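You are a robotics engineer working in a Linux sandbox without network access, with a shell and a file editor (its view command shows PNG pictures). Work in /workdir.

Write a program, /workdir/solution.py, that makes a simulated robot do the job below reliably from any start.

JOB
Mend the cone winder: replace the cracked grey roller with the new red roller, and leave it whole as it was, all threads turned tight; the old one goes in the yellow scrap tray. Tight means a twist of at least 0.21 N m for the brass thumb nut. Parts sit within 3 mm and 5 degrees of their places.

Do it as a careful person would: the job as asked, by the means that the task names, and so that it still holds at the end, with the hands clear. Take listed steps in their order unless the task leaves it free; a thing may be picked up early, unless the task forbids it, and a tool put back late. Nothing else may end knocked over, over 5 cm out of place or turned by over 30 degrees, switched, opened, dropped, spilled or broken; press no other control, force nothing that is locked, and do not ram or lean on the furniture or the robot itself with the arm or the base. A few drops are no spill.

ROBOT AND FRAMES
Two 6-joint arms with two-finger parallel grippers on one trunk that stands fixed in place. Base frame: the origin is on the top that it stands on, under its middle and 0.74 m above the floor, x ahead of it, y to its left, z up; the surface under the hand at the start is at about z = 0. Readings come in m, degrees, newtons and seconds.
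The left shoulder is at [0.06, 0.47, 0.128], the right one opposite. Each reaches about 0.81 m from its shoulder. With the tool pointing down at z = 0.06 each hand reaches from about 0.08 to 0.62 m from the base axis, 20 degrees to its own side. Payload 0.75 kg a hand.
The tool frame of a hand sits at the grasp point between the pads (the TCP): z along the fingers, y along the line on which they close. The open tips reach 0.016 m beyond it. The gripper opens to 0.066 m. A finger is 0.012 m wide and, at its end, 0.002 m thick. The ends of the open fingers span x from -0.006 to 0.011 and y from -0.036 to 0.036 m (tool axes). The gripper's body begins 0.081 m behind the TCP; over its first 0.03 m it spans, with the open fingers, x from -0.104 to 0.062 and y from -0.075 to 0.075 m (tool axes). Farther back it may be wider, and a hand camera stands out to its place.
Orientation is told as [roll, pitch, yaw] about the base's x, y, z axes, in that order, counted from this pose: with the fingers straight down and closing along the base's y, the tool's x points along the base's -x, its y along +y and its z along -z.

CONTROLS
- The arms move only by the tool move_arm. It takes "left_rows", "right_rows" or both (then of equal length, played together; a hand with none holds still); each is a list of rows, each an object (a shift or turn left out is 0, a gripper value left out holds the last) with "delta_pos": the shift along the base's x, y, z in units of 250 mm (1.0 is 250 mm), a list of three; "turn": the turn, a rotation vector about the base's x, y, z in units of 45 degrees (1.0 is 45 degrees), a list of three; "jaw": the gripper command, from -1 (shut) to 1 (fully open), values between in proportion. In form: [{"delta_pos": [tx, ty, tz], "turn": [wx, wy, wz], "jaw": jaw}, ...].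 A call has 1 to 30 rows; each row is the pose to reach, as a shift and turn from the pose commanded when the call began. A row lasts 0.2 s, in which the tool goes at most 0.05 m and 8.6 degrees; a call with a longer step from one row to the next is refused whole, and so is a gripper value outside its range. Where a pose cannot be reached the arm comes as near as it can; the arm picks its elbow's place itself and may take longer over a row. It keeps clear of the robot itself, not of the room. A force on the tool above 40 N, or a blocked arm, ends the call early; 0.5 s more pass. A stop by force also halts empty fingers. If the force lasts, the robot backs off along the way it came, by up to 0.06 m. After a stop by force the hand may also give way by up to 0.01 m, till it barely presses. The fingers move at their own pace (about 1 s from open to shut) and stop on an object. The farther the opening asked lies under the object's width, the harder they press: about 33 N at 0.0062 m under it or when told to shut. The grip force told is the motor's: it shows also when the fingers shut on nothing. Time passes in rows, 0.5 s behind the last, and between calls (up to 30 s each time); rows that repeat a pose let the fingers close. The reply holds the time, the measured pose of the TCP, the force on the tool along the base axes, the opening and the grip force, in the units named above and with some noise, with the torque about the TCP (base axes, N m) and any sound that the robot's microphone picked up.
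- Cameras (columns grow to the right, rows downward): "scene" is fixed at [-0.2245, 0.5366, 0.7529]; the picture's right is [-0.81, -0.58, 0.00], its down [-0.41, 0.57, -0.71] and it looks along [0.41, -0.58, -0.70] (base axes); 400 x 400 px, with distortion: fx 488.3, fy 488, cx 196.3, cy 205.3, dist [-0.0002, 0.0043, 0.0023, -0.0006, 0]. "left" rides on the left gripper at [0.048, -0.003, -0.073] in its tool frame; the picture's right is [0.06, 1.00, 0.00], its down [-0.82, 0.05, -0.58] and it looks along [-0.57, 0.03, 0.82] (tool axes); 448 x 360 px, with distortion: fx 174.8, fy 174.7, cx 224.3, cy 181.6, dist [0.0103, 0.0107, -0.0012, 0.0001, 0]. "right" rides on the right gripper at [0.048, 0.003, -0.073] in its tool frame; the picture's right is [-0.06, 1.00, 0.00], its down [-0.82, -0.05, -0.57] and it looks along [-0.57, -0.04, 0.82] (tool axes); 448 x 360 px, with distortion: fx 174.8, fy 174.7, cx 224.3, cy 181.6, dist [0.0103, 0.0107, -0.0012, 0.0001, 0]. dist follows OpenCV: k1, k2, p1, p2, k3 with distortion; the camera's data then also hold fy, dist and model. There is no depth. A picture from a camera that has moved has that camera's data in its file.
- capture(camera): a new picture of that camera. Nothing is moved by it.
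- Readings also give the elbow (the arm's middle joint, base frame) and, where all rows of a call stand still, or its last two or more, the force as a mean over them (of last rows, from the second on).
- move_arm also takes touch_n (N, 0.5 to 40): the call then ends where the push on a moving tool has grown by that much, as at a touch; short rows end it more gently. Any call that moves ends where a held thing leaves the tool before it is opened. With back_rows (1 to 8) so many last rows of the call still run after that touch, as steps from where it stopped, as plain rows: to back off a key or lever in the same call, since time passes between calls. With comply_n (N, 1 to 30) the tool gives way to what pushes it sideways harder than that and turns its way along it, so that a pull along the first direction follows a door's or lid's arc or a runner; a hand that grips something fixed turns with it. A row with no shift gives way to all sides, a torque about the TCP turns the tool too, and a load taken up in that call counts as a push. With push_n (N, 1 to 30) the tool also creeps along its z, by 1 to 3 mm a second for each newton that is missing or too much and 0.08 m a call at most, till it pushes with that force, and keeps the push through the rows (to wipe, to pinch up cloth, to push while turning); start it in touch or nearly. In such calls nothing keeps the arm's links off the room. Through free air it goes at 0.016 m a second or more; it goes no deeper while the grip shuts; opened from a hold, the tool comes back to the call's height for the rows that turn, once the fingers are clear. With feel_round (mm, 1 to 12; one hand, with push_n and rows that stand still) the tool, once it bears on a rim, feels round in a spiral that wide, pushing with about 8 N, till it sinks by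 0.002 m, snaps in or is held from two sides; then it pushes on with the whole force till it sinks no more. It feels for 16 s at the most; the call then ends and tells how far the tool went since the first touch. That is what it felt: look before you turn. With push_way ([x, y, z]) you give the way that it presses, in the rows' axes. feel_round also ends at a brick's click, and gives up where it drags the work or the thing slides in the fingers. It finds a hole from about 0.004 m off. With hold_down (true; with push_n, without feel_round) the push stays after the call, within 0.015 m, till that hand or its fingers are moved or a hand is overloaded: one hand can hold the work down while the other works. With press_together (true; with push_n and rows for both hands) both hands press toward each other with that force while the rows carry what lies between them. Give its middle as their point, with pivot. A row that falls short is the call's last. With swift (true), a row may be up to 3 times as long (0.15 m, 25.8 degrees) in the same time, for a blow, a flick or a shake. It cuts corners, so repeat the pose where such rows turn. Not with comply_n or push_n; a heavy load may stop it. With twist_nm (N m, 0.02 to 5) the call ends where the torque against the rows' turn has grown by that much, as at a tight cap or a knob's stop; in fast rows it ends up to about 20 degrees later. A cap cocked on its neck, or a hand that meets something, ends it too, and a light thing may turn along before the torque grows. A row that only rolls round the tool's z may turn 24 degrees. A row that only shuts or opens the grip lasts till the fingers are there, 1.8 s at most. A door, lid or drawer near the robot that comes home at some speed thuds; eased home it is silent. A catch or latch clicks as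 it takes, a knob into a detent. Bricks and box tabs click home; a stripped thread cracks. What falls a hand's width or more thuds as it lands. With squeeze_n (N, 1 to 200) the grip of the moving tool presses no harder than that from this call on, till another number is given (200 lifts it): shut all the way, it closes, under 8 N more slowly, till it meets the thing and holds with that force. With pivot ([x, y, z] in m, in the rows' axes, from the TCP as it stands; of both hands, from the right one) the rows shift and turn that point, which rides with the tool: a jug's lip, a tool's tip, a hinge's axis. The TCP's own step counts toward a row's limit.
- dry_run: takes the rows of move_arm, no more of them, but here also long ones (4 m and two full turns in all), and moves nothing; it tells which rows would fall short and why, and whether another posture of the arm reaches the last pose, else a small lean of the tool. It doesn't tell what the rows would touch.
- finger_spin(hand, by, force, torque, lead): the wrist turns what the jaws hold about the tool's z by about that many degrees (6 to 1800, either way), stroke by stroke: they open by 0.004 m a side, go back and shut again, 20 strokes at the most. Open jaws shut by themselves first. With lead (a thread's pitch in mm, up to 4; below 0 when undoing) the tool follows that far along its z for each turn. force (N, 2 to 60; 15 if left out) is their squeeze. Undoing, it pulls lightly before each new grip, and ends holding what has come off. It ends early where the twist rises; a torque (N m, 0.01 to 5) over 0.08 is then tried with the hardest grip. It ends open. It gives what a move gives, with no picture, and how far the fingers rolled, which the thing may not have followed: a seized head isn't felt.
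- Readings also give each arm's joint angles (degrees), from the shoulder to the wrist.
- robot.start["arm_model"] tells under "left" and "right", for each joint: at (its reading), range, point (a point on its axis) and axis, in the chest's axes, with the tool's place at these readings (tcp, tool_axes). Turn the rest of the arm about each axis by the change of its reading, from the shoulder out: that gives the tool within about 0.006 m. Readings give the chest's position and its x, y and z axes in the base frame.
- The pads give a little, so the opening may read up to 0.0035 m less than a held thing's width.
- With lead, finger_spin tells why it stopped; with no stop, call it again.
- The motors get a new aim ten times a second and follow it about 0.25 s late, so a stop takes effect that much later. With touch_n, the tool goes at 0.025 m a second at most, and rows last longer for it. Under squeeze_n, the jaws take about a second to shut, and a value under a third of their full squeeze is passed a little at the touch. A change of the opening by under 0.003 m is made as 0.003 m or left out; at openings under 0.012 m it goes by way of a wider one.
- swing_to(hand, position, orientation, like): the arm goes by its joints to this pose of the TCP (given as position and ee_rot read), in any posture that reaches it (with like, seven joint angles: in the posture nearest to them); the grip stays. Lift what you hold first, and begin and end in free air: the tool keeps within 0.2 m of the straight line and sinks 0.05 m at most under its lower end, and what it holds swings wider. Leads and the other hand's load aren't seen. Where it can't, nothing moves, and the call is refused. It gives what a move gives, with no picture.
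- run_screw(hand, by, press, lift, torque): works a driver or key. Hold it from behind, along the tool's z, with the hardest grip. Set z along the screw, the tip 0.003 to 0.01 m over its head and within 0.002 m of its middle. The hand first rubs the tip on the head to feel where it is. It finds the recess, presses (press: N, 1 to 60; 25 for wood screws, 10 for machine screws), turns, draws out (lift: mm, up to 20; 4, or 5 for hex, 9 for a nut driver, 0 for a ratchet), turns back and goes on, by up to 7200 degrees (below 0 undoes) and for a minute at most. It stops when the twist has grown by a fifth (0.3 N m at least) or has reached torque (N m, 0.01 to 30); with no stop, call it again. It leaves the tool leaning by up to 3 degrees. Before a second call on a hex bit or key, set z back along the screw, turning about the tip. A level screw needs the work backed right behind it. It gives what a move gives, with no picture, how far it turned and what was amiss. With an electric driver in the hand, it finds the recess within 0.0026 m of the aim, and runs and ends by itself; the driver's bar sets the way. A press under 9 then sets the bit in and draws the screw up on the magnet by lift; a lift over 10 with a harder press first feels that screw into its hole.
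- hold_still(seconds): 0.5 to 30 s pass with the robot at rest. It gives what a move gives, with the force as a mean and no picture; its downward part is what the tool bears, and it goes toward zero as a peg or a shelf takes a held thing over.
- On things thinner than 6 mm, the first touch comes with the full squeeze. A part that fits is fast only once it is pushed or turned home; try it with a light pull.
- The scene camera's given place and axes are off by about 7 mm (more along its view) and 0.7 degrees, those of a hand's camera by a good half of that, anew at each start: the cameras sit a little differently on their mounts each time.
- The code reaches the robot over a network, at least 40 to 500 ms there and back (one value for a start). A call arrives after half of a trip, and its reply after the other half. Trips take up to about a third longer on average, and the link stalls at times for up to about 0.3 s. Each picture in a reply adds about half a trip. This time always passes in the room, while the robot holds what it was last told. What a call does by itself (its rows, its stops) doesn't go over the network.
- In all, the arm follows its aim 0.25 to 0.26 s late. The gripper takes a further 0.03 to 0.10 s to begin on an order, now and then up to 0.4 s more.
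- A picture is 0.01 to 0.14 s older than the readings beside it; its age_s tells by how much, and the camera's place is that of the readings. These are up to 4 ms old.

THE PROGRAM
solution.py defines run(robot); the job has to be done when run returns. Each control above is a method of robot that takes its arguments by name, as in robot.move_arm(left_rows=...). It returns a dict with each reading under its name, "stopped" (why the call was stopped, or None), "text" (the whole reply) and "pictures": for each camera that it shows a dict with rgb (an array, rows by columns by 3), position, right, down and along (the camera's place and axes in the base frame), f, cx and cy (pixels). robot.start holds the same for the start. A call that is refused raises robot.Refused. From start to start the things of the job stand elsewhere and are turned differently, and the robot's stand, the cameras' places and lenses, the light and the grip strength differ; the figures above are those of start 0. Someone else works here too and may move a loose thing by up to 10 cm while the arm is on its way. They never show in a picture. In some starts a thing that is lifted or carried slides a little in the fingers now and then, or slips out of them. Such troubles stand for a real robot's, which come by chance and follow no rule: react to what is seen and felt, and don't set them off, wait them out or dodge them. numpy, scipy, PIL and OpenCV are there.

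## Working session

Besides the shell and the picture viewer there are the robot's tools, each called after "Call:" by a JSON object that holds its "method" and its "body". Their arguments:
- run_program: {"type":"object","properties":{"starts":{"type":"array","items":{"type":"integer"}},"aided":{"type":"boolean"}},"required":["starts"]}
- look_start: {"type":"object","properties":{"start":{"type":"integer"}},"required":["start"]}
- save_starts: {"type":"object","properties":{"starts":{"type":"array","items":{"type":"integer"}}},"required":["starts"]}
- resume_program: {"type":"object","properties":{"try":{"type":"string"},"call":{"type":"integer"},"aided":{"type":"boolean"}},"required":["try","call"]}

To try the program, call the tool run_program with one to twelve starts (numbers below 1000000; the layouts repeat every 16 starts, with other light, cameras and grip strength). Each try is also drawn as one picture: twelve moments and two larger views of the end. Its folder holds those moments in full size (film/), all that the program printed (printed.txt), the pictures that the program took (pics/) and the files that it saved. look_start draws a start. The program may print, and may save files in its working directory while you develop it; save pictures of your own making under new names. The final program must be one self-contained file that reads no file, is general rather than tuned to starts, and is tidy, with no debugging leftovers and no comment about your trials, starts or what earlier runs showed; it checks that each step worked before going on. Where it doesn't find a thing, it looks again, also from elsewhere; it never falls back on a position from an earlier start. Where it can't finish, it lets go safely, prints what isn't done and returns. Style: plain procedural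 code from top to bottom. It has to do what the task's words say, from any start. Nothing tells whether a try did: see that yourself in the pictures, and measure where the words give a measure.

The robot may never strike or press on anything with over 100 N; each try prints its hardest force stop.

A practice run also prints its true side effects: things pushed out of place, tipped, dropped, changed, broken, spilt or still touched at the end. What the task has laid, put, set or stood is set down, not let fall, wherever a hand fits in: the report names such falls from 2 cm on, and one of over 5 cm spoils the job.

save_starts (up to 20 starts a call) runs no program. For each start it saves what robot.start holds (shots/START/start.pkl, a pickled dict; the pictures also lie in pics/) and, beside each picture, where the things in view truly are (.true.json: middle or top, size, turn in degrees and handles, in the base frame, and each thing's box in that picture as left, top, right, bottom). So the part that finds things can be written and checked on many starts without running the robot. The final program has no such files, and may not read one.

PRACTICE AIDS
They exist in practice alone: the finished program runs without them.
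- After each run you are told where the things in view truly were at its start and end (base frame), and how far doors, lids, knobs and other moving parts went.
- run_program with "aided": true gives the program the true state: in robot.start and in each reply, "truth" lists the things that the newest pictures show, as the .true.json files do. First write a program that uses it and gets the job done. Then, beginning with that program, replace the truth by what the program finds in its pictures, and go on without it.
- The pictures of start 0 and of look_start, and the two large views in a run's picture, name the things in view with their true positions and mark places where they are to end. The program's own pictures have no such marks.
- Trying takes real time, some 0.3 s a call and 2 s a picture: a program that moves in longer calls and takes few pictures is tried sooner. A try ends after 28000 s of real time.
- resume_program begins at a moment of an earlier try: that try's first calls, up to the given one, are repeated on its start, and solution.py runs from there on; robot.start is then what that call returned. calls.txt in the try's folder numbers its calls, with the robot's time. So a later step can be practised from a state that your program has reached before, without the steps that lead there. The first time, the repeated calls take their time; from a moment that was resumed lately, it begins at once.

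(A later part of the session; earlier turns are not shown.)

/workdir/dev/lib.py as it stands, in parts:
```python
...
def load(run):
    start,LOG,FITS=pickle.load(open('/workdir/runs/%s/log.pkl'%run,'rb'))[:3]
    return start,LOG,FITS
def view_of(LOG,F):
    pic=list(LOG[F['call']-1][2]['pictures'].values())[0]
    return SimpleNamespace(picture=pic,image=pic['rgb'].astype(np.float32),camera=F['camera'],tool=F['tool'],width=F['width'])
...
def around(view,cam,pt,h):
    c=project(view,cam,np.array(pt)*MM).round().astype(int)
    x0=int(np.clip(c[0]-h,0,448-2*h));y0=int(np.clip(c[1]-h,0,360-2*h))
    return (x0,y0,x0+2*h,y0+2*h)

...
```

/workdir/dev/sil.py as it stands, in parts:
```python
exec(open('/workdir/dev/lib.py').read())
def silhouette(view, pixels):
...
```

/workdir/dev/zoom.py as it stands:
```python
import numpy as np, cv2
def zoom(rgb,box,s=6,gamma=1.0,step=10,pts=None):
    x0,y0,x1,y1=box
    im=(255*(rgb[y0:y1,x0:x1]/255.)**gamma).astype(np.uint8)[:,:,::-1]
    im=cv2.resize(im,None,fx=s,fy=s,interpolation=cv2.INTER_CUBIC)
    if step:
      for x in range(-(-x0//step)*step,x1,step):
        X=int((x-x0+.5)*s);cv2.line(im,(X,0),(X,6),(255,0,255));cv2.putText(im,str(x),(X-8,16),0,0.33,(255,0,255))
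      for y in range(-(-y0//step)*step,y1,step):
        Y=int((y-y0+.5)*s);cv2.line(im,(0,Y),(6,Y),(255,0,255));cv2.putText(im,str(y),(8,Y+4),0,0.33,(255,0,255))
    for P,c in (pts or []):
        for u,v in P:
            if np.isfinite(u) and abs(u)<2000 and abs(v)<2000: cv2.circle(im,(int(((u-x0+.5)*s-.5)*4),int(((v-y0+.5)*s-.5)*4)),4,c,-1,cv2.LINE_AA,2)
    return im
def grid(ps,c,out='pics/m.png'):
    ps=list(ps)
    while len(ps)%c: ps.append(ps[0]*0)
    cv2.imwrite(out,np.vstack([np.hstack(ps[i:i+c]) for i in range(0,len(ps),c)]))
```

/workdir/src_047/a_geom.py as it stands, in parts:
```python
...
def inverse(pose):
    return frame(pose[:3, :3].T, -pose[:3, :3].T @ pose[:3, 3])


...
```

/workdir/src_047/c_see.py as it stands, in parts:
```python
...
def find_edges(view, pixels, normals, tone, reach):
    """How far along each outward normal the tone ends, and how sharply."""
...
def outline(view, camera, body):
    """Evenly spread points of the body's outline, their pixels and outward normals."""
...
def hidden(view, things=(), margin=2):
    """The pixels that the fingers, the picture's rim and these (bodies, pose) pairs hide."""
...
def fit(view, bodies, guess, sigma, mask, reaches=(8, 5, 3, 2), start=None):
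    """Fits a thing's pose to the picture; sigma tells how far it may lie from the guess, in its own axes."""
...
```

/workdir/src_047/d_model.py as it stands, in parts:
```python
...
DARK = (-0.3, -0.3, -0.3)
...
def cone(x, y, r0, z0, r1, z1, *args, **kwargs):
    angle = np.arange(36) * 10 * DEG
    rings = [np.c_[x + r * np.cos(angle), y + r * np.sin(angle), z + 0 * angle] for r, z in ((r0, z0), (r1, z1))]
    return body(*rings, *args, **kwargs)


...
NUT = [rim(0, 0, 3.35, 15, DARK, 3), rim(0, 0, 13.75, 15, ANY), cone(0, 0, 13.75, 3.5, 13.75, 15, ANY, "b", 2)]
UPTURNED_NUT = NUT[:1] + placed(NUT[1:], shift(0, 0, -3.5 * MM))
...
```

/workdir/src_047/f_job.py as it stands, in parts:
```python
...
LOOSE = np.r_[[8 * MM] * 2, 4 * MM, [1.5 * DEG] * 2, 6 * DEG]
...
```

View /workdir/pics/m.png

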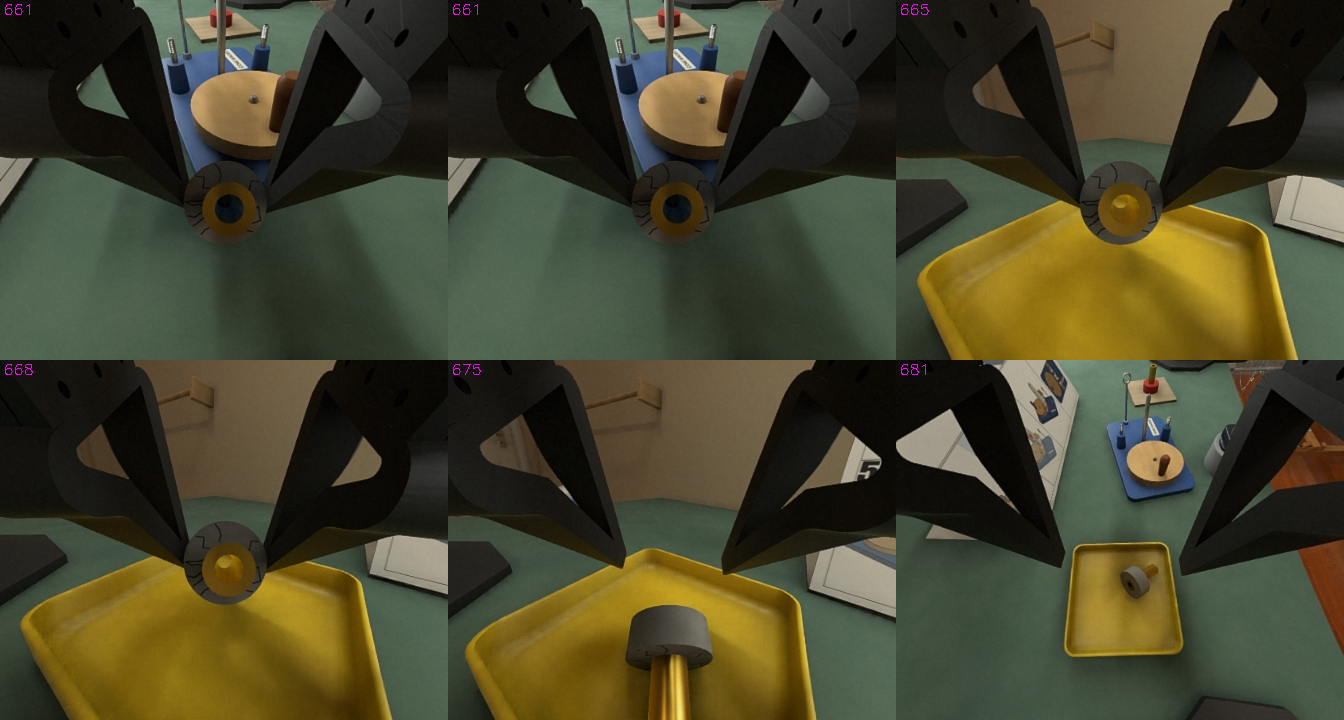

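```bash
cd /workdir && cut -c1-170 runs/048_start25/trace.txt | awk '$1>=940 && $1<=1330' | grep -v -e 'take_from_table' -e 'locate' -e close_in -e settle -e carried | head -120
```

```text
 941   !! DROP near nut at [ 184. -243.   27.]
 943   XX go_over: the near nut slipped
 943 recover ['near nut']
 944 screw_on ['near nut']
 947     loose nut on its rim [ 196 -238    2] 41 f700 0.77/23; nut on its rim [ 199 -236    3] 42 f695 0.62/18 
 948     reach yaw 41 tilt 0
 951     loose nut on its rim [ 198 -237   -1] 38 f727 0.85/34; nut on its rim [ 201 -234   -7] 39 f726 0.76/28 
 952     reach yaw 38 tilt 0
 954     loose nut on its rim [ 198 -236   -4] 38 f753 0.88/42; nut on its rim [ 198 -237    1] 43 f765 0.73/36 
 955   reach yaw 38 tilt 0
 960   slide True [-0.2 0.8 0.5 | 0.1 0.0 0.1] w 42.3 F [2 2 7] b 0.0 Tz 0.08
 964  took nut on its rim f767 0.74/25 grip [-3.0 0.0 0.8 | 0.0 10.2 -0.1] w 25.3
 964  lay_on_turning_spot ['near nut']
 964   set_down ['near nut']
 974    slide False [0.2 -0.5 -3.6 | -0.1 -0.1 0.1] w 25.3 F [-19   7   4] b 4.3 Tz -0.08
 979     loose nut on its rim [ 501 -622   -2] 93 f803 0.74/23; nut on its rim [ 500 -620    0] 92 f791 0.70/21 
 982     loose nut on its rim [ 500 -621   -3] 91 f830 0.80/32; nut on its rim [ 499 -620   -2] 90 f824 0.72/28 
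 985     loose nut on its rim [ 500 -621   -3] 92 f864 0.79/38; nut on its rim [ 499 -622    0] 85 f859 0.77/37 
 991   slide True [0.9 0.2 0.4 | -0.0 -0.3 -0.1] w 42.1 F [-2  1  5] b 0.0 Tz -0.16
 997  took nut on its rim f874 0.68/21 grip [10.0 0.0 4.6 | 0.3 -39.9 0.0] w 25.3
 997  lay_on_turning_spot ['near nut']
 997   set_down ['near nut']
1004    slide False [0.4 -0.0 -13.0 | 0.4 0.3 0.1] w 25.3 F [ 18 -14  -1] b 3.0 Tz 0.30
1009     loose upturned nut [ 499 -634   -1] 0 f884 0.89/47; near nut [ 499 -635   -3] 1 f878 0.91/48 
1013     loose upturned nut [ 499 -631   -2] 0 f922 1.00/63; near nut [ 499 -631   -5] 0 f915 1.00/64 
1016     loose upturned nut [ 499 -630   -3] -1 f955 0.80/63; near nut [ 499 -634   -2] -1 f944 0.80/65 
1024   slide True [1.0 0.4 0.9 | -0.5 0.6 0.0] w 42.3 F [5 1 0] b 0.0 Tz 0.05
1028  took upturned nut f978 0.82/53 grip [3.8 -0.1 2.4 | 0.9 -37.7 0.4] w 25.3
1028  lay_on_turning_spot ['near nut']
1028   set_down ['near nut']
1039    slide False [-1.2 0.2 -6.4 | -0.1 0.7 0.1] w 25.3 F [-14  11   8] b 5.7 Tz -0.20
1044     loose nut on its rim [ 501 -628   -1] 89 f1011 0.74/23; nut on its rim [ 500 -628    0] 89 f1005 0.61/19 
1047     loose nut on its rim [ 499 -629   -1] 90 f1032 0.74/29; nut on its rim [ 501 -628   -2] 90 f1038 0.75/30 
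1050     loose nut on its rim [ 500 -628   -3] 90 f1075 0.85/39; nut on its rim [ 500 -629   -1] 90 f1063 0.83/39 
1057   slide True [0.5 0.4 1.2 | -0.1 0.1 0.2] w 42.1 F [-13   0   3] b 0.0 Tz 0.06
1066  took nut on its rim f1079 0.58/18 grip [10.8 0.0 3.5 | -0.1 -40.0 0.2] w 25.3
1066  lay_on_turning_spot ['near nut']
1066   set_down ['near nut']
1073    slide False [0.5 -0.2 -13.2 | -0.2 0.0 0.1] w 25.3 F [-20  15   7] b 4.0 Tz -0.20
1078     loose near nut [ 498 -636   -5] 2 f1083 0.94/50; upturned nut [ 498 -636   -3] 0 f1089 0.92/49 
1082     loose upturned nut [ 498 -635   -3] 0 f1121 0.77/51; upturned nut [ 498 -635   -3] 2 f1120 0.77/51 
1085     loose upturned nut [ 498 -635   -3] 1 f1153 0.81/65; upturned nut [ 498 -635   -3] 0 f1154 0.80/64 
1092   slide True [-0.3 -0.8 -0.2 | -0.2 0.2 -0.1] w 42.3 F [ 4 -1  6] b 0.0 Tz -0.29
1097  took upturned nut f1180 1.00/61 grip [8.7 -0.2 3.1 | 0.1 -39.5 -0.2] w 25.3
1097  lay_on_turning_spot ['near nut']
1097   set_down ['near nut']
1106    slide False [-0.1 0.1 -6.3 | -0.0 0.4 -0.0] w 25.3 F [ 16 -15   4] b 8.6 Tz 0.38
1111     loose nut on its rim [ 498 -631   -1] 91 f1216 0.78/25; nut on its rim [ 499 -629    0] 90 f1204 0.68/21 
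1114     loose nut on its rim [ 499 -629   -3] 91 f1244 0.80/32; nut on its rim [ 499 -628   -2] 91 f1238 0.67/26 
1117     loose nut on its rim [ 498 -629   -3] 91 f1278 0.80/39; nut on its rim [ 498 -629   -5] 91 f1271 0.79/38 
1123   slide True [0.7 0.9 0.8 | -0.0 0.0 0.6] w 42.3 F [-2  0  5] b 0.0 Tz -0.29
1131  took nut on its rim f1288 0.65/20 grip [10.2 0.0 4.6 | -0.3 -40.0 -0.2] w 25.3
1131  lay_on_turning_spot ['near nut']
1131   set_down ['near nut']
1138    slide False [-0.7 -0.2 -13.4 | 0.1 0.7 0.3] w 25.3 F [ 18 -17   5] b 11.1 Tz 0.31
1143     loose near nut [ 500 -635   -3] 1 f1292 0.93/50; upturned nut [ 500 -634   -1] -1 f1298 0.89/48 
1147     loose upturned nut [ 500 -631   -2] 0 f1336 1.00/63; near nut [ 500 -630   -5] 1 f1329 0.95/62 
1150     loose upturned nut [ 501 -631   -3] 1 f1370 0.77/61; near nut [ 500 -635   -2] 1 f1358 0.79/64 
1157   slide True [0.4 0.3 1.1 | -0.0 0.0 0.0] w 42.6 F [0 1 4] b 0.0 Tz -0.15
1165  took upturned nut f1394 0.81/51 grip [4.4 -0.2 2.9 | -0.1 -37.9 0.0] w 25.3
1165  XX screw_on: the near nut does not stand upright
1165 recover ['near nut']
1165 screw_on ['near nut']
1165  lay_on_turning_spot ['near nut']
1165   set_down ['near nut']
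1167    !! move_arm t=2117.2 stopped=stopped in row 27 (right hand): the held thing left the tool; the commanded pose is now the measured one stopped in row 27 (right han
1167    XX go_over: the upturned nut slipped
1167 recover ['near nut']
1168 screw_on ['near nut']
1171     loose nut on its rim [ 498 -633    1] 93 f1416 0.77/23; nut on its rim [ 498 -633    1] 94 f1415 0.77/23 
1174     loose nut on its rim [ 497 -633   -1] 94 f1449 0.74/29; nut on its rim [ 497 -631   -1] 94 f1456 0.71/27 
1177     loose nut on its rim [ 497 -633   -1] 94 f1481 0.79/37; nut on its rim [ 497 -633   -1] 93 f1482 0.79/37 
1183   slide True [-1.5 -0.6 -0.3 | 0.3 0.3 0.1] w 41.6 F [4 2 6] b 0.2 Tz -0.29
1190  took nut on its rim f1498 0.74/23 grip [10.4 0.0 4.3 | -0.3 -40.0 -0.1] w 25.3
1190  lay_on_turning_spot ['near nut']
1190   set_down ['near nut']
1197    slide False [0.4 -0.3 -13.3 | 0.1 0.3 -0.3] w 25.3 F [ 14 -12   4] b 5.5 Tz 0.34
1202     loose upturned nut [ 501 -633   -3] 0 f1508 0.91/48; near nut [ 501 -633   -4] -1 f1502 0.89/48 
1206     loose upturned nut [ 500 -630   -5] 0 f1546 0.89/57; near nut [ 501 -630   -8] -1 f1539 0.86/56 
1209     loose upturned nut [ 500 -632   -3] 0 f1575 0.78/63; near nut [ 501 -629   -9] -1 f1573 0.80/65 
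1215   slide True [-0.3 -0.1 -1.0 | 0.3 0.1 0.3] w 42.6 F [4 1 6] b 0.6 Tz -0.31
1224  took upturned nut f1602 1.00/61 grip [8.3 -0.2 2.1 | -0.1 -39.4 -0.1] w 25.3
1224  lay_on_turning_spot ['near nut']
1224   set_down ['near nut']
1234    slide False [-0.0 0.2 -6.1 | 0.6 0.3 0.0] w 25.3 F [ 19 -15   1] b 6.0 Tz 0.33
1239     loose nut on its rim [ 498 -632   -1] 91 f1638 0.75/24; nut on its rim [ 499 -629    1] 90 f1626 0.65/20 
1242     loose nut on its rim [ 498 -629   -4] 91 f1666 0.80/32; nut on its rim [ 499 -628   -1] 91 f1660 0.67/26 
1245     loose nut on its rim [ 497 -629   -3] 91 f1700 0.82/41; nut on its rim [ 497 -629   -5] 92 f1693 0.80/39 
1252   slide True [0.1 0.2 -0.4 | -0.1 0.3 0.1] w 42.3 F [12  0  0] b 0.4 Tz -0.20
1255  took nut on its rim f1709 0.80/24 grip [11.0 0.0 3.6 | 0.3 -39.9 0.2] w 24.8
1255  lay_on_turning_spot ['near nut']
1255   set_down ['near nut']
1265    slide False [-1.2 0.7 -13.5 | 0.6 0.5 -0.2] w 24.8 F [-19  14   7] b 3.0 Tz 0.30
1270     loose upturned nut [ 499 -635   -1] 0 f1719 0.87/47; near nut [ 499 -635   -3] 0 f1713 0.87/47 
1274     loose upturned nut [ 499 -631   -1] 1 f1756 0.97/62; near nut [ 499 -631   -4] 0 f1749 1.00/65 
1277     loose near nut [ 499 -631   -5] 0 f1783 0.90/71; upturned nut [ 499 -630   -2] 0 f1790 0.78/61 
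1282   slide True [-0.3 0.0 -0.0 | 0.3 0.0 0.3] w 42.1 F [ 3 -1  6] b 0.0 Tz -0.01
1285  took near nut f1811 0.64/43 grip [3.5 -0.2 0.6 | 0.0 -8.9 0.3] w 25.3
1285  put_on 
1289   look f1813 0.90/120 W [203.8 -4.5 0.8 | 0.0 0.1 -88.7] held 0.67/45 grip [3.0 -0.2 1.2 | -0.0 -8.1 0.3] seat [-1.7 -2.5 14.4 | -0.6 1.6 0.3]
1290   pass_tip 
1291    slide True [0.2 -1.0 -0.4 | 0.2 0.2 -0.1] w 25.3 F [3 5 5] b 0.0 Tz 0.05
1292    look f1815 0.84/129 W [204.0 -4.6 0.8 | 0.1 0.1 -88.6] held 0.72/48 grip [2.3 -0.2 1.8 | 0.0 -6.9 0.3] seat [-1.0 1.3 15.2 | -0.2 1.1 -0.0]
1301    dip 10.8 -> [-0.1 -0.3 6.2 | -1.2 0.4 0.4] w 25.3 F [-1 -6  5] b 2.5 Tz -0.01
1302    look f1817 0.84/129 W [204.1 -4.8 0.8 | 0.1 0.1 -88.5] held 0.68/45 grip [1.3 -0.3 2.7 | 0.0 -5.4 0.3] seat [-1.0 -0.1 7.2 | -1.2 1.8 0.3]
1307   slide False [-0.1 -1.2 -5.3 | -1.3 0.2 -0.1] w 25.3 F [ 5 18  7] b 6.0 Tz 0.09
1308   look f1819 0.87/144 W [204.1 -4.8 0.9 | 0.1 0.1 -88.6] held 0.76/51 grip [0.3 -0.2 3.7 | 0.0 -3.8 0.3] seat [-0.8 1.1 7.9 | 1.3 1.4 0.2]
1311   slide False [0.6 -0.9 -6.2 | -1.1 0.1 -0.1] w 25.3 F [ 4 20  8] b 7.4 Tz 0.07
1312   look f1821 0.90/165 W [204.5 -4.4 0.5 | 0.1 0.1 -88.6] held 0.85/56 grip [-0.6 -0.2 4.6 | -0.0 -2.4 0.3] seat [-1.7 0.6 9.1 | 1.0 1.3 0.2]
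1312   XX put_on: the near nut does not go down
1312 recover ['near nut']
1312  draw_off 
1316   slide True [-0.2 -1.9 -0.6 | -0.5 0.1 0.0] w 25.3 F [ -4 -10  -7] b 0.0 Tz -0.09
1317   look f1823 0.93/185 W [204.1 -4.0 0.7 | 0.2 0.0 -88.6] held 0.89/59 grip [-0.8 -0.3 4.7 | -0.0 -1.7 0.3] seat [0.3 1.3 18.5 | 0.5 0.7 0.1]
1319  look f1825 0.91/184 W [204.4 -4.1 0.8 | 0.2 0.0 -88.6] held 0.85/56 grip [-1.0 -0.2 4.8 | -0.0 -1.3 0.3] seat [-1.5 -0.4 21.0 | 0.0 -1.0 0.4]
1319 screw_on ['near nut']
1319  put_on 
1321   look f1827 0.93/190 W [204.2 -4.1 0.7 | 0.2 0.0 -88.6] held 0.85/56 grip [-1.1 -0.2 4.9 | -0.0 -1.0 0.3] seat [-0.2 -1.4 20.2 | -0.2 -0.0 0.3]
1322   pass_tip 
1323    slide True [0.1 -0.7 1.1 | 0.2 -0.3 0.1] w 25.3 F [2 5 7] b 0.6 Tz 0.01
```

```bash
cd /workdir && cat > dev/crop.py <<'X'
# crop.py RUN half call... : the middle of the raw pictures, enlarged
exec(open('/workdir/dev/lib.py').read())
st,LOG,F=load(sys.argv[1]);ps=[];h=int(sys.argv[2])
for c in map(int,sys.argv[3:]):
    while LOG[c-1][0]!='capture': c+=1
    im=np.ascontiguousarray(list(LOG[c-1][2]['pictures'].values())[0]['rgb'][::-1,::-1,::-1])
    im=cv2.resize(im[220-h:220+h,224-h:224+h],(300,300),interpolation=cv2.INTER_CUBIC);cv2.putText(im,str(c),(3,14),0,0.5,(255,0,255));ps.append(im)
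grid(ps,min(5,len(ps)))
X
python3 dev/crop.py 048_start25 50 985 1009 1013 1016 1028 1050 1078 1082 1085 1097 1143 1147 1150 1165 1209 1270 1274 1277 1285 1312
```

```text
(no output)
```

View /workdir/pics/m.png

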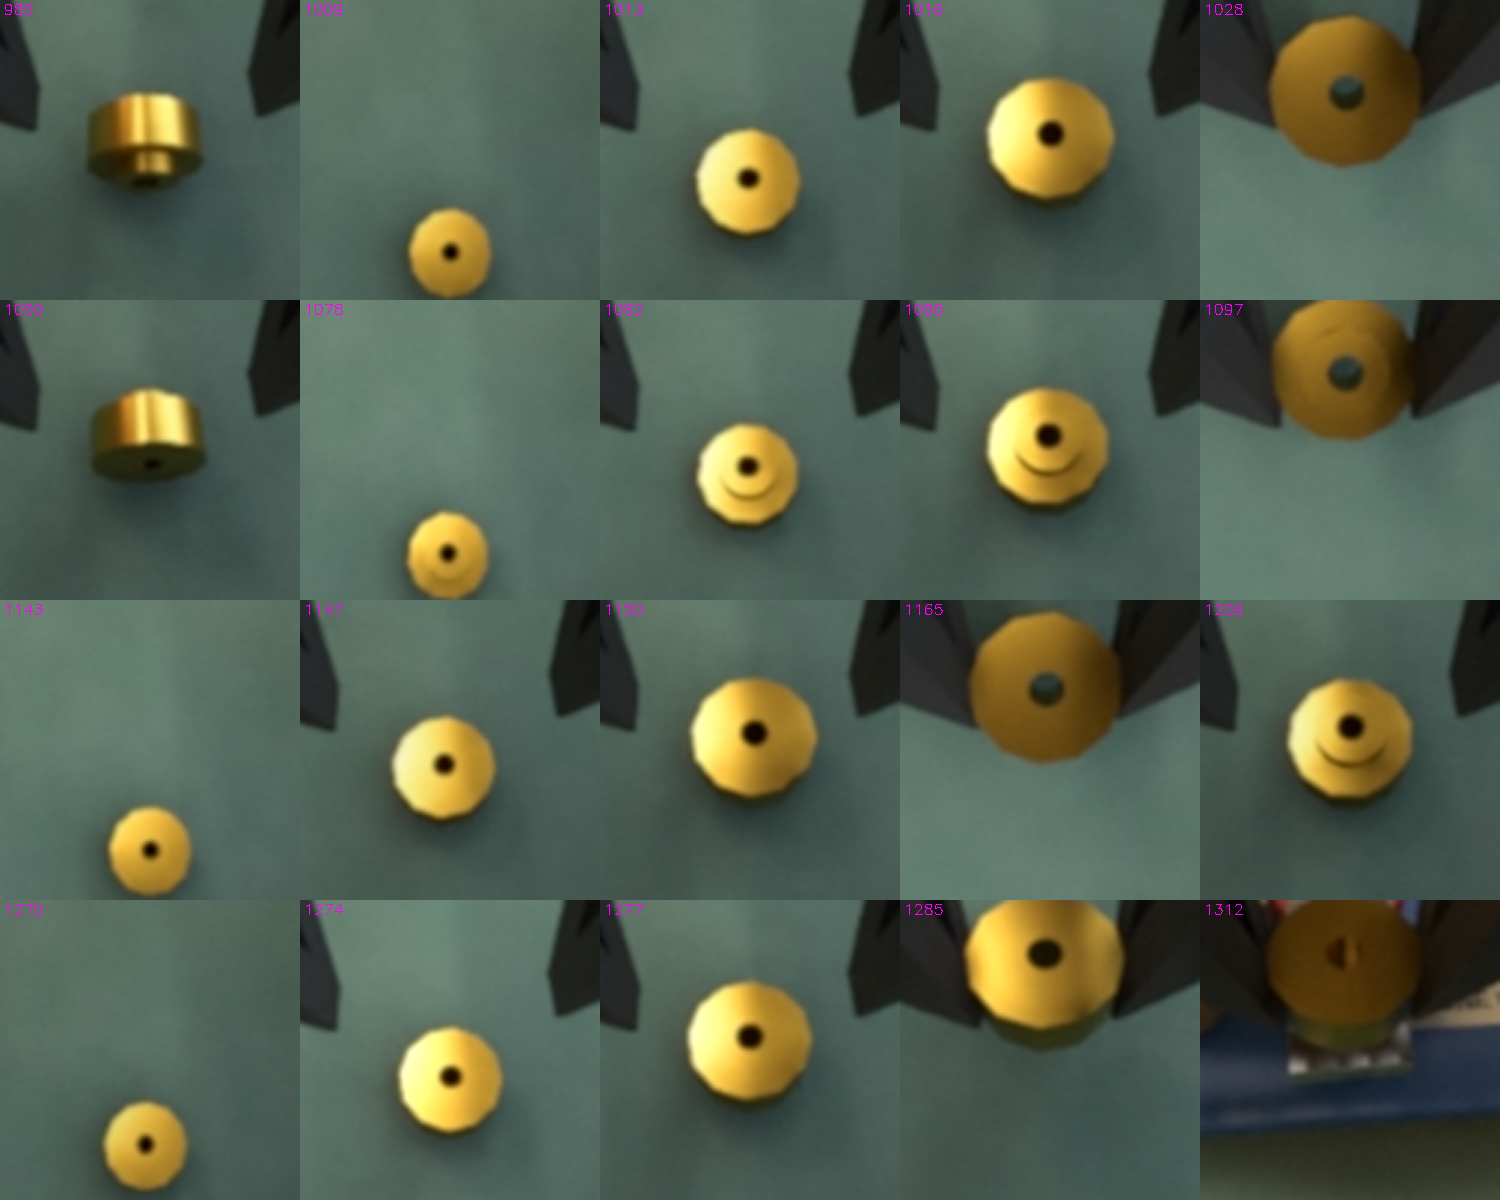

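```bash
cd /workdir && cat dev/lib.py; cat dev/ed.py; ls runs | wc -l; du -sh runs; ls runs | tr '\n' ' '
```

```text
import glob,pickle,sys
src=''.join(open(f).read() for f in sorted(glob.glob('/workdir/src/[a-z]_*.py')))
exec(src)
sys.path.insert(0,'/workdir/dev')
from zoom import zoom,grid
np.set_printoptions(precision=2,suppress=True,linewidth=200)
def fmt(e): return '%s %s'%(np.round(e[:3]*1e3,1),np.round(e[3:]/DEG,2))
def load(run):
    start,LOG,FITS=pickle.load(open('/workdir/runs/%s/log.pkl'%run,'rb'))[:3]
    return start,LOG,FITS
def view_of(LOG,F):
    pic=list(LOG[F['call']-1][2]['pictures'].values())[0]
    return SimpleNamespace(picture=pic,image=pic['rgb'].astype(np.float32),camera=F['camera'],tool=F['tool'],width=F['width'])
def ring(x,y,r,z,n=24):
    a=np.arange(n)*2*np.pi/n
    return np.c_[x+r*np.cos(a),y+r*np.sin(a),z+0*a]*MM
def ray(view,cam,uv):
    p=view.picture
    K=np.array([[p['f'],0,p['cx']],[0,p['fy'],p['cy']],[0,0,1]])
    n=cv2.undistortPoints(np.array(uv,float).reshape(-1,1,2),K,np.array(p['dist']))[:,0]
    return np.c_[n,np.ones(len(n))]@cam[:3,:3].T
def around(view,cam,pt,h):
    c=project(view,cam,np.array(pt)*MM).round().astype(int)
    x0=int(np.clip(c[0]-h,0,448-2*h));y0=int(np.clip(c[1]-h,0,360-2*h))
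    return (x0,y0,x0+2*h,y0+2*h)

def replay(run,name='right'):
    """all views of one arm, with call numbers (cal at mean)"""
    st,LOG,F=load(run)
    rob=SimpleNamespace(start=st);arm=make_arm(rob,name);out={}
    for i,(n,k,r) in enumerate(LOG):
        if not isinstance(r,dict): continue
        if n=='capture':
            if k['camera']==name:
                rob.capture=lambda camera,r=r:r;out[i+1]=capture(arm)
        elif name+'_position' in r: take_reply(arm,r)
    return arm,out,LOG,F
def sub(path, old, new, count=1):
    s=open('/workdir/src/'+path).read()
    assert s.count(old)==count, (path, old, s.count(old))
    open('/workdir/src/'+path,'w').write(s.replace(old,new))
def between(path, a, b, new):
    s=open('/workdir/src/'+path).read()
    assert s.count(a)==1, (a, s.count(a))
    i=s.index(a); j=s.index(b,i+1)
    open('/workdir/src/'+path,'w').write(s[:i]+new+s[j:])
89
4.9G	runs
002_start1 003_start0 004_start0 005_start0 005_start13 006_start13 006_start8 007_start8 008_start0 008_start13 008_start8 009_start13 009_start8 010_start13 010_start8 011_start13 011_start8 012_start13 012_start8 013_start0 013_start13 013_start8 014_start0 014_start13 014_start6 015_start0 015_start13 015_start6 016_start13 016_start6 017_start13 018_start13 019_start13 020_start13 021_start0 021_start1 021_start2 021_start3 021_start4 021_start5 022_start0 022_start4 022_start7 022_start9 023_start9 024_start0 024_start10 024_start11 024_start9 025_start9 026_start9 027_start9 028_start9 029_start9 030_start9 031_start9 032_start9 033_start9 034_start11 035_start12 035_start14 035_start15 035_start16 036_start11 037_start1 037_start2 037_start5 037_start6 038_start2 039_start5 040_start6 041_start6 042_start22 042_start30 042_start31 043_start22 044_start22 045_start10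 045_start3 045_start7 045_start8 046_start3 047_start10 048_start17 048_start18 048_start20 048_start21 048_start25 048_start27 
```

```bash
cd /workdir && cat > dev/nut1.py <<'X'
exec(open('/workdir/dev/lib.py').read())
import os
out=[]
for run in sorted(os.listdir('runs')):
    if int(run[:3])<35 or not os.path.exists('runs/%s/log.pkl'%run): continue
    st,LOG,FS=load(run)
    by={}
    for F in FS:
        if F['nb']==3 and F['share']>0.6 and F['count']>28 and F['pose'][2,3]<0.04 and F['sigma'][0]>0.006 and F['sigma'][3]<0.1 and F['call']:
            if F['call'] not in by or F['share']*F['count']>by[F['call']]['share']*by[F['call']]['count']: by[F['call']]=F
    for c,F in by.items():
        v=view_of(LOG,F);out.append((run,c,v,F['pose']))
print(len(out));pickle.dump(out,open('/tmp/nuts.pkl','wb'))
X
python3 dev/nut1.py
cat > dev/nut2.py <<'X'
exec(open('/workdir/dev/lib.py').read())
out=pickle.load(open('/tmp/nuts.pkl','rb'))
BOSS=cone(0,0,8,11.5,8,15,DARK,"b",3)
UP=[NUT[0],BOSS]+UPTURNED_NUT[1:]
rows=[]
for run,c,v,p in out:
    mask=hidden(v)
    a=fit(v,NUT,p,LOOSE,mask,(5,3,2,2));b=fit(v,UP,p,LOOSE,mask,(5,3,2,2))
    cam=inverse(b.pose)@v.camera
    pts,px,nr=outline(v,cam,BOSS)
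    off,s=find_edges(v,px,nr,DARK,2)
    rows.append((np.median(s),np.percentile(s,75),a,b,run,c,v,np.linalg.norm(cam[:3,3])))
rows.sort(key=lambda r:-r[0]);ps=[]
for m,m2,a,b,run,c,v,d in rows[:60]:
    x0,y0,x1,y1=around(v,inverse(b.pose)@v.camera,(0,0,10),28)
    im=cv2.resize(v.picture['rgb'][y0:y1,x0:x1][::-1,::-1,::-1],(150,150),interpolation=cv2.INTER_CUBIC)
    cv2.putText(im,'%.3f %.3f %d'%(m,m2,d*1e3),(2,12),0,0.42,(255,0,255));cv2.putText(im,'%.2f/%d %.2f/%d'%(a.share,a.count,b.share,b.count),(2,146),0,0.42,(255,255,255));ps.append(im)
grid(ps,10)
X
python3 dev/nut2.py
```

```text
255
```

View /workdir/pics/m.png

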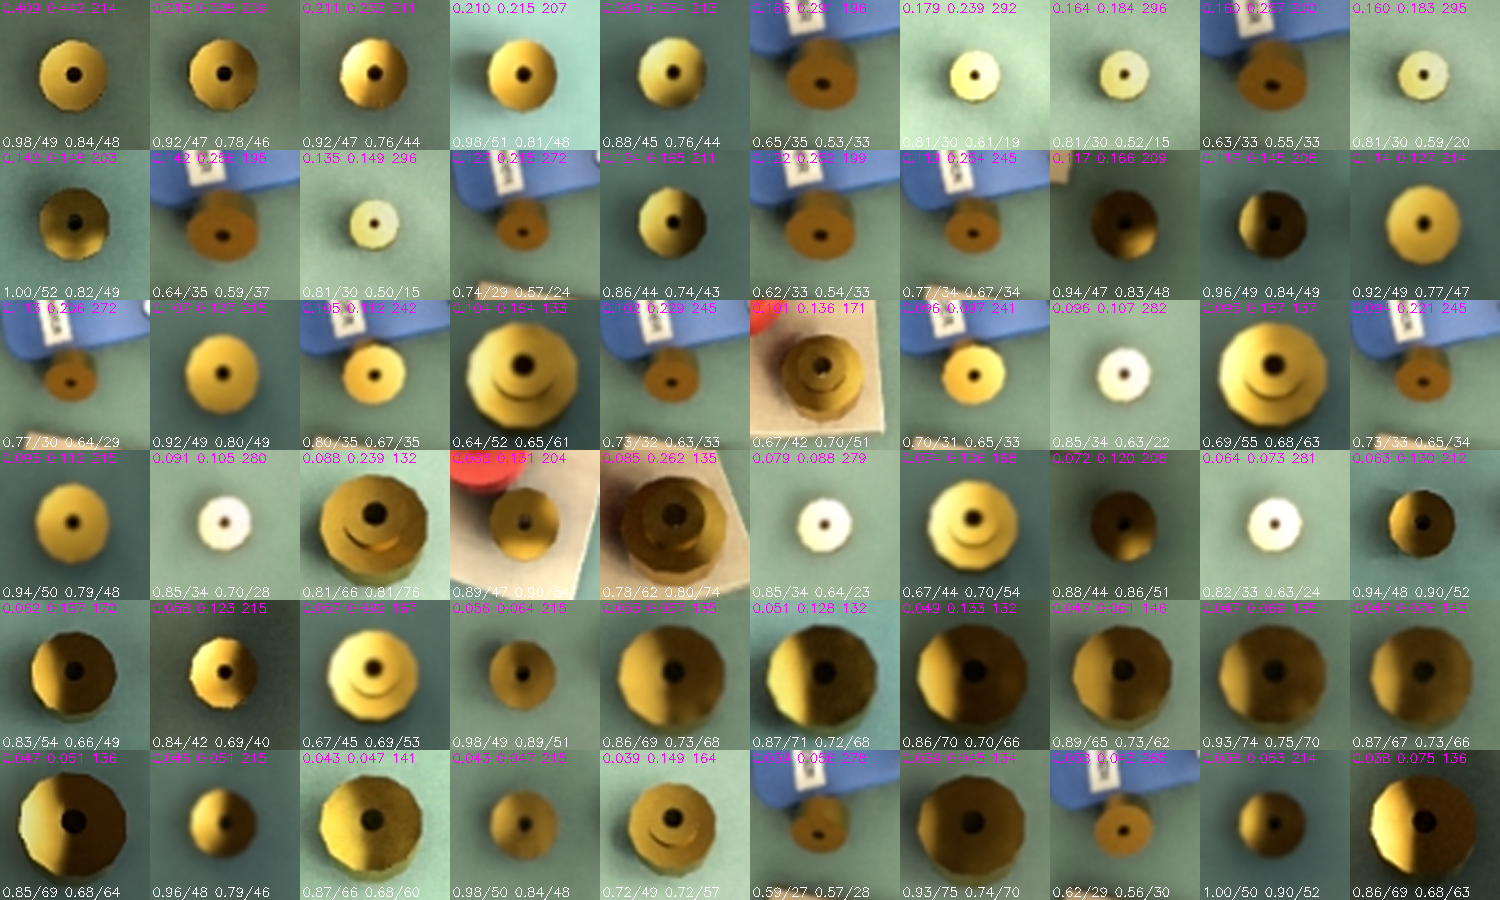

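```bash
cd /workdir && grep -h " took " runs/03[5-9]_*/trace.txt runs/04[2-8]_*/trace.txt | grep -v -e lying -e rim -e upturned | awk '{$1="";print}' | sort | cut -c1-100 | sed 's/ f[0-9]* / /' | column -c 200 | head -80; grep -h "stands" runs/04[2-8]_*/trace.txt | awk '{$1="";$2="";$3="";print}' | column -c 200
```

```text
bash: column: command not found
bash: column: command not found
```

```bash
cd /workdir && grep -h " took " runs/03[5-9]_*/trace.txt runs/04[2-8]_*/trace.txt | grep -v -e lying -e rim -e upturned | awk '{$1="";$2="";print}' | sort | sed 's/ f[0-9]* / /; s/grip //; s/ w .*//' | paste - - - | cut -c1-200; grep -h "stands" runs/04[2-8]_*/trace.txt | awk '{$1="";$2="";$3="";print}' | sed 's/|.*//' | paste - - - - - - 
```

```text
  bar 0.85/194 [-0.8 0.4 0.2 | 0.1 0.2 0.1]	  bar 0.84/210 [-0.7 0.4 1.4 | 0.2 0.1 -0.0]	  bar 0.94/228 [0.0 -0.0 -0.9 | -0.0 -1.0 -0.2]
  bar 0.95/224 [-0.3 0.0 -0.2 | 0.1 -0.4 0.3]	  bar 0.90/206 [0.4 0.5 0.2 | 0.4 0.1 -0.4]	  bar 0.93/227 [0.4 -0.2 0.1 | -0.0 -0.0 -0.1]
  bar 0.90/233 [-0.0 0.5 0.5 | -0.0 0.4 -0.0]	  bar 0.87/188 [-0.2 0.4 0.2 | -0.0 -0.5 -0.2]	  bar 0.83/204 [-0.9 -0.2 1.0 | -0.0 14.9 0.2]
  bar 0.93/239 [0.7 -0.3 0.6 | 0.4 -0.7 -0.1]	  bar 0.82/177 [-0.1 0.2 0.2 | -0.3 2.1 -0.3]	  bar 0.95/228 [0.2 0.0 0.4 | 0.0 -0.6 -0.0]
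  bar 0.96/236 [0.1 -0.2 0.4 | -0.0 -0.2 0.1]	  bar 0.95/221 [-1.3 0.2 0.4 | -0.1 -0.0 0.1]	  bar 0.64/156 [0.7 -0.4 2.3 | -0.1 -3.1 -0.3]
  bar 0.89/230 [-0.5 -0.4 0.2 | 0.3 -0.7 0.1]	  bar 0.82/197 [-0.1 -0.6 1.1 | 0.3 -0.6 -0.1]	  bar 0.83/192 [0.2 0.4 1.1 | 0.1 -0.1 -0.1]
  core 0.97/141 [-0.7 0.1 0.5 | 0.1 0.1 -0.0]	  core 0.88/123 [0.5 -0.6 -1.2 | -0.4 -0.0 0.1]	  core 0.91/129 [1.2 0.1 0.0 | 0.1 -0.0 0.1]
  core 0.95/131 [0.1 0.2 -0.8 | -0.2 -0.3 -0.0]	  core 0.91/135 [-0.5 1.0 -0.1 | 0.7 0.7 -0.2]	  core 0.87/129 [1.6 0.1 -1.7 | 0.4 0.6 -0.1]
  core 0.84/119 [-0.7 0.3 -1.1 | 0.4 -0.3 -0.0]	  core 0.94/131 [0.2 0.7 -0.4 | 0.6 0.2 -0.0]	  core 0.92/135 [0.1 0.2 -1.0 | -0.4 0.1 0.3]
  core 0.95/138 [1.3 -0.5 0.4 | -0.1 -0.4 -0.0]	  core 0.96/136 [-0.7 0.6 -0.4 | 0.2 0.8 0.1]	  core 0.71/105 [0.4 -0.7 -1.2 | -0.1 -0.2 -0.0]
  core 0.97/131 [1.1 0.5 -0.1 | 0.1 0.7 -0.1]	  far nut 0.96/67 [0.2 -0.1 -0.4 | 0.3 -0.1 -0.1]	  far nut 0.97/64 [0.8 -0.2 -0.7 | 0.2 -0.5 -0.1]
  far nut 0.81/55 [1.2 -0.0 0.7 | -0.2 -0.4 0.1]	  far nut 0.96/64 [0.7 0.3 -0.3 | -0.2 -0.3 0.1]	  far nut 0.96/64 [-0.9 0.4 -0.2 | 0.0 0.1 0.1]
  far nut 0.99/71 [-0.7 -0.1 -0.3 | 0.4 0.2 -0.2]	  far nut 0.78/52 [-0.8 0.1 -0.8 | -0.3 -0.6 0.2]	  far nut 1.00/65 [0.5 -0.2 0.1 | 0.1 -0.4 -0.1]
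  far nut 0.89/64 [0.2 0.4 -0.2 | -0.0 -0.4 -0.1]	  far nut 0.97/65 [1.5 0.1 -0.5 | -0.3 -0.4 0.1]	  far nut 0.99/66 [1.6 -0.6 -0.9 | 0.5 -0.5 0.1]
  far nut 0.93/68 [0.2 -0.3 0.5 | 0.2 -0.6 0.4]	  far nut 0.96/67 [1.3 -0.3 0.5 | 0.0 -0.7 -0.0]	  far nut 0.93/66 [0.8 0.4 0.1 | 0.1 0.0 0.1]
  far nut 0.89/65 [0.6 -0.3 0.5 | -0.1 -0.5 -0.1]	  grey roller 0.93/79 [0.3 -0.3 0.0 | -0.2 -0.3 -0.2]	  grey roller 0.95/80 [-0.5 0.2 0.3 | 0.2 -0.3 0.2]
  grey roller 0.95/81 [0.2 0.1 -0.4 | -0.1 0.0 -0.1]	  grey roller 0.95/80 [-1.3 0.1 0.3 | 0.1 0.0 0.5]	  grey roller 0.98/89 [-1.2 -0.3 0.7 | -0.2 0.3 -0.1]
  grey roller 0.93/81 [-1.0 -0.3 0.4 | -0.1 0.0 -0.2]	  grey roller 0.95/83 [-0.4 0.1 -0.2 | -0.0 0.1 -0.3]	  grey roller 0.92/70 [0.5 -0.0 -0.1 | -0.0 -0.2 0.1]
  grey roller 0.91/77 [-0.1 -0.3 0.0 | -0.1 0.1 0.0]	  grey roller 0.88/78 [-0.9 -0.3 -0.1 | -0.1 -0.3 0.1]	  near nut 0.64/43 [3.5 -0.2 0.6 | 0.0 -8.9 0.3]
  near nut 0.92/70 [0.6 -0.1 -0.6 | 0.3 -0.3 0.0]	  near nut 0.91/62 [0.9 -0.3 0.1 | 0.4 -0.5 0.0]	  near nut 0.79/61 [1.0 -0.3 -1.0 | -0.3 -0.7 -0.1]
  near nut 0.99/71 [0.1 -0.1 -0.4 | -0.0 -0.3 -0.2]	  near nut 0.91/62 [0.8 -0.0 -0.7 | -0.3 -0.5 0.0]	  near nut 0.93/62 [0.5 0.2 0.4 | -0.5 -0.5 -0.3]
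  near nut 0.96/65 [0.8 0.4 -1.0 | -0.2 0.1 0.0]	  near nut 0.97/69 [1.0 -0.1 0.3 | 0.3 0.2 0.0]	  near nut 0.93/62 [-0.5 0.1 -0.9 | -0.3 -0.4 0.5]
  near nut 0.99/66 [0.1 -0.7 -1.3 | -0.1 -0.0 -0.1]	  near nut 0.94/61 [0.3 -0.2 0.6 | -0.1 -0.5 -0.0]	  near nut 0.93/62 [0.2 0.1 -0.3 | -0.1 -0.0 -0.1]
  near nut 0.88/64 [0.9 0.4 -0.6 | -0.1 -0.3 -0.0]	  near nut 1.00/74 [0.6 0.3 -1.3 | -0.2 -0.0 0.2]	  near nut 0.93/64 [0.8 -0.4 0.0 | -0.3 -0.5 -0.2]
  near nut 1.00/65 [0.3 0.3 0.5 | -0.2 -0.3 -0.1]	  near nut 0.96/68 [2.4 -0.5 0.1 | -0.1 -0.1 0.3]	  red roller 0.95/55 [0.7 0.5 0.5 | 0.1 -0.4 -0.4]
  red roller 0.94/81 [0.1 -0.0 -0.1 | 0.3 -0.2 0.2]	  red roller 0.97/75 [0.7 -0.0 -0.9 | -0.1 -0.7 -0.0]	  red roller 0.96/89 [-0.3 -0.1 -0.7 | 0.1 -0.5 -0.1]
  red roller 0.96/79 [-1.1 0.4 1.1 | -0.1 0.3 0.0]	  red roller 1.00/29 [0.5 0.3 -1.2 | -0.1 -0.2 0.1]	  red roller 0.98/107 [-11.2 0.1 0.9 | -0.3 15.4 0.1]
  red roller 0.91/82 [-0.8 0.2 0.0 | -0.1 0.1 -0.3]	  red roller 0.84/64 [0.5 0.0 -0.7 | -0.1 -0.3 0.3]	  red roller 0.93/84 [-0.6 0.4 -0.1 | -0.0 0.1 0.1]
  red roller 0.94/77 [0.1 -0.3 0.4 | 0.2 0.2 -0.1]	  red roller 0.96/75 [0.6 -0.4 -0.8 | -0.2 -0.6 0.1]	  red roller 1.00/75 [1.2 0.3 0.5 | 0.1 -0.0 -0.0]
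  red roller 0.98/81 [1.2 -0.4 -0.8 | -0.1 -0.6 0.0]	  red roller 0.94/78 [0.7 -0.5 0.5 | -0.2 0.0 -0.0]	  red roller 0.96/71 [-0.3 0.4 0.5 | -0.1 -0.0 -0.4]
   0.64/87 [-0.0 -0.7 -1.5 	   0.48/40 [-0.1 -2.2 2.5 	   0.48/39 [0.1 -1.9 2.6 	   0.86/210 [-0.5 0.2 -0.9 	   0.00/0 [0.0 0.0 0.0 	   0.62/83 [0.5 1.6 -0.5 
   0.48/39 [-0.2 -1.8 6.3 	   0.49/40 [-0.4 -2.5 8.3 	   0.82/197 [-0.2 0.4 1.1 	   0.00/0 [0.0 0.0 0.0 	   0.63/77 [1.2 1.5 -1.6 	   0.50/39 [-0.7 -2.6 6.7 
   0.62/51 [-0.8 -4.2 10.0 	   0.81/189 [-0.3 0.4 -1.3 	   0.00/0 [0.0 0.0 0.0 	   0.58/80 [-0.3 1.5 -0.7 	   0.52/44 [-0.9 -2.3 4.3 	   0.42/36 [-0.9 -2.1 4.7 
   0.76/186 [-0.6 0.1 -1.6 	   0.00/0 [0.0 0.0 0.0 	   0.63/86 [0.9 1.3 1.1 	   0.47/39 [-0.4 -0.5 3.8 	   0.61/78 [-1.0 1.8 -0.7 	   0.51/39 [-1.0 -0.6 2.2 
   0.47/36 [-1.1 -1.8 3.6 	   0.82/190 [-0.0 0.1 -1.7 	   0.10/15 [0.4 1.4 -0.0 	   0.64/87 [0.7 0.7 -0.5 	   0.55/47 [-0.6 -2.6 5.4 	   0.57/47 [-0.8 -2.7 5.5 
   0.89/214 [-0.4 0.3 -0.2 	   0.00/0 [0.0 0.0 0.0 	   0.48/40 [-0.7 -1.3 6.2 	   0.62/85 [-0.7 0.1 -3.4 	   0.46/39 [-1.6 -2.5 2.5 	   0.49/43 [-1.3 -3.2 2.9 
   0.63/82 [0.2 0.3 -1.6 	   0.49/40 [-0.9 -3.4 4.5 	   0.50/41 [-1.0 -3.3 4.6 	   0.84/194 [-0.3 0.5 -1.5 	   0.00/0 [0.0 0.0 0.0 	   0.55/75 [-0.5 0.1 3.7 
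   0.48/41 [-1.1 -2.8 4.7 	   0.43/35 [-1.1 -2.2 4.2 	   0.75/180 [-0.5 -0.1 -0.2 	   0.21/23 [3.1 1.3 -0.7 	   0.64/81 [-0.9 1.1 -1.8 	   0.46/37 [-1.4 -2.9 3.9 
   0.52/42 [-1.8 -3.9 7.2 	   0.76/173 [-0.3 -0.1 0.1 	   0.00/0 [0.0 0.0 0.0 	   0.59/79 [0.2 0.6 1.8 	   0.46/39 [-1.2 -2.0 5.4 	   0.47/40 [-0.9 -2.2 6.1 
   0.93/236 [-0.2 0.5 2.5 					
```

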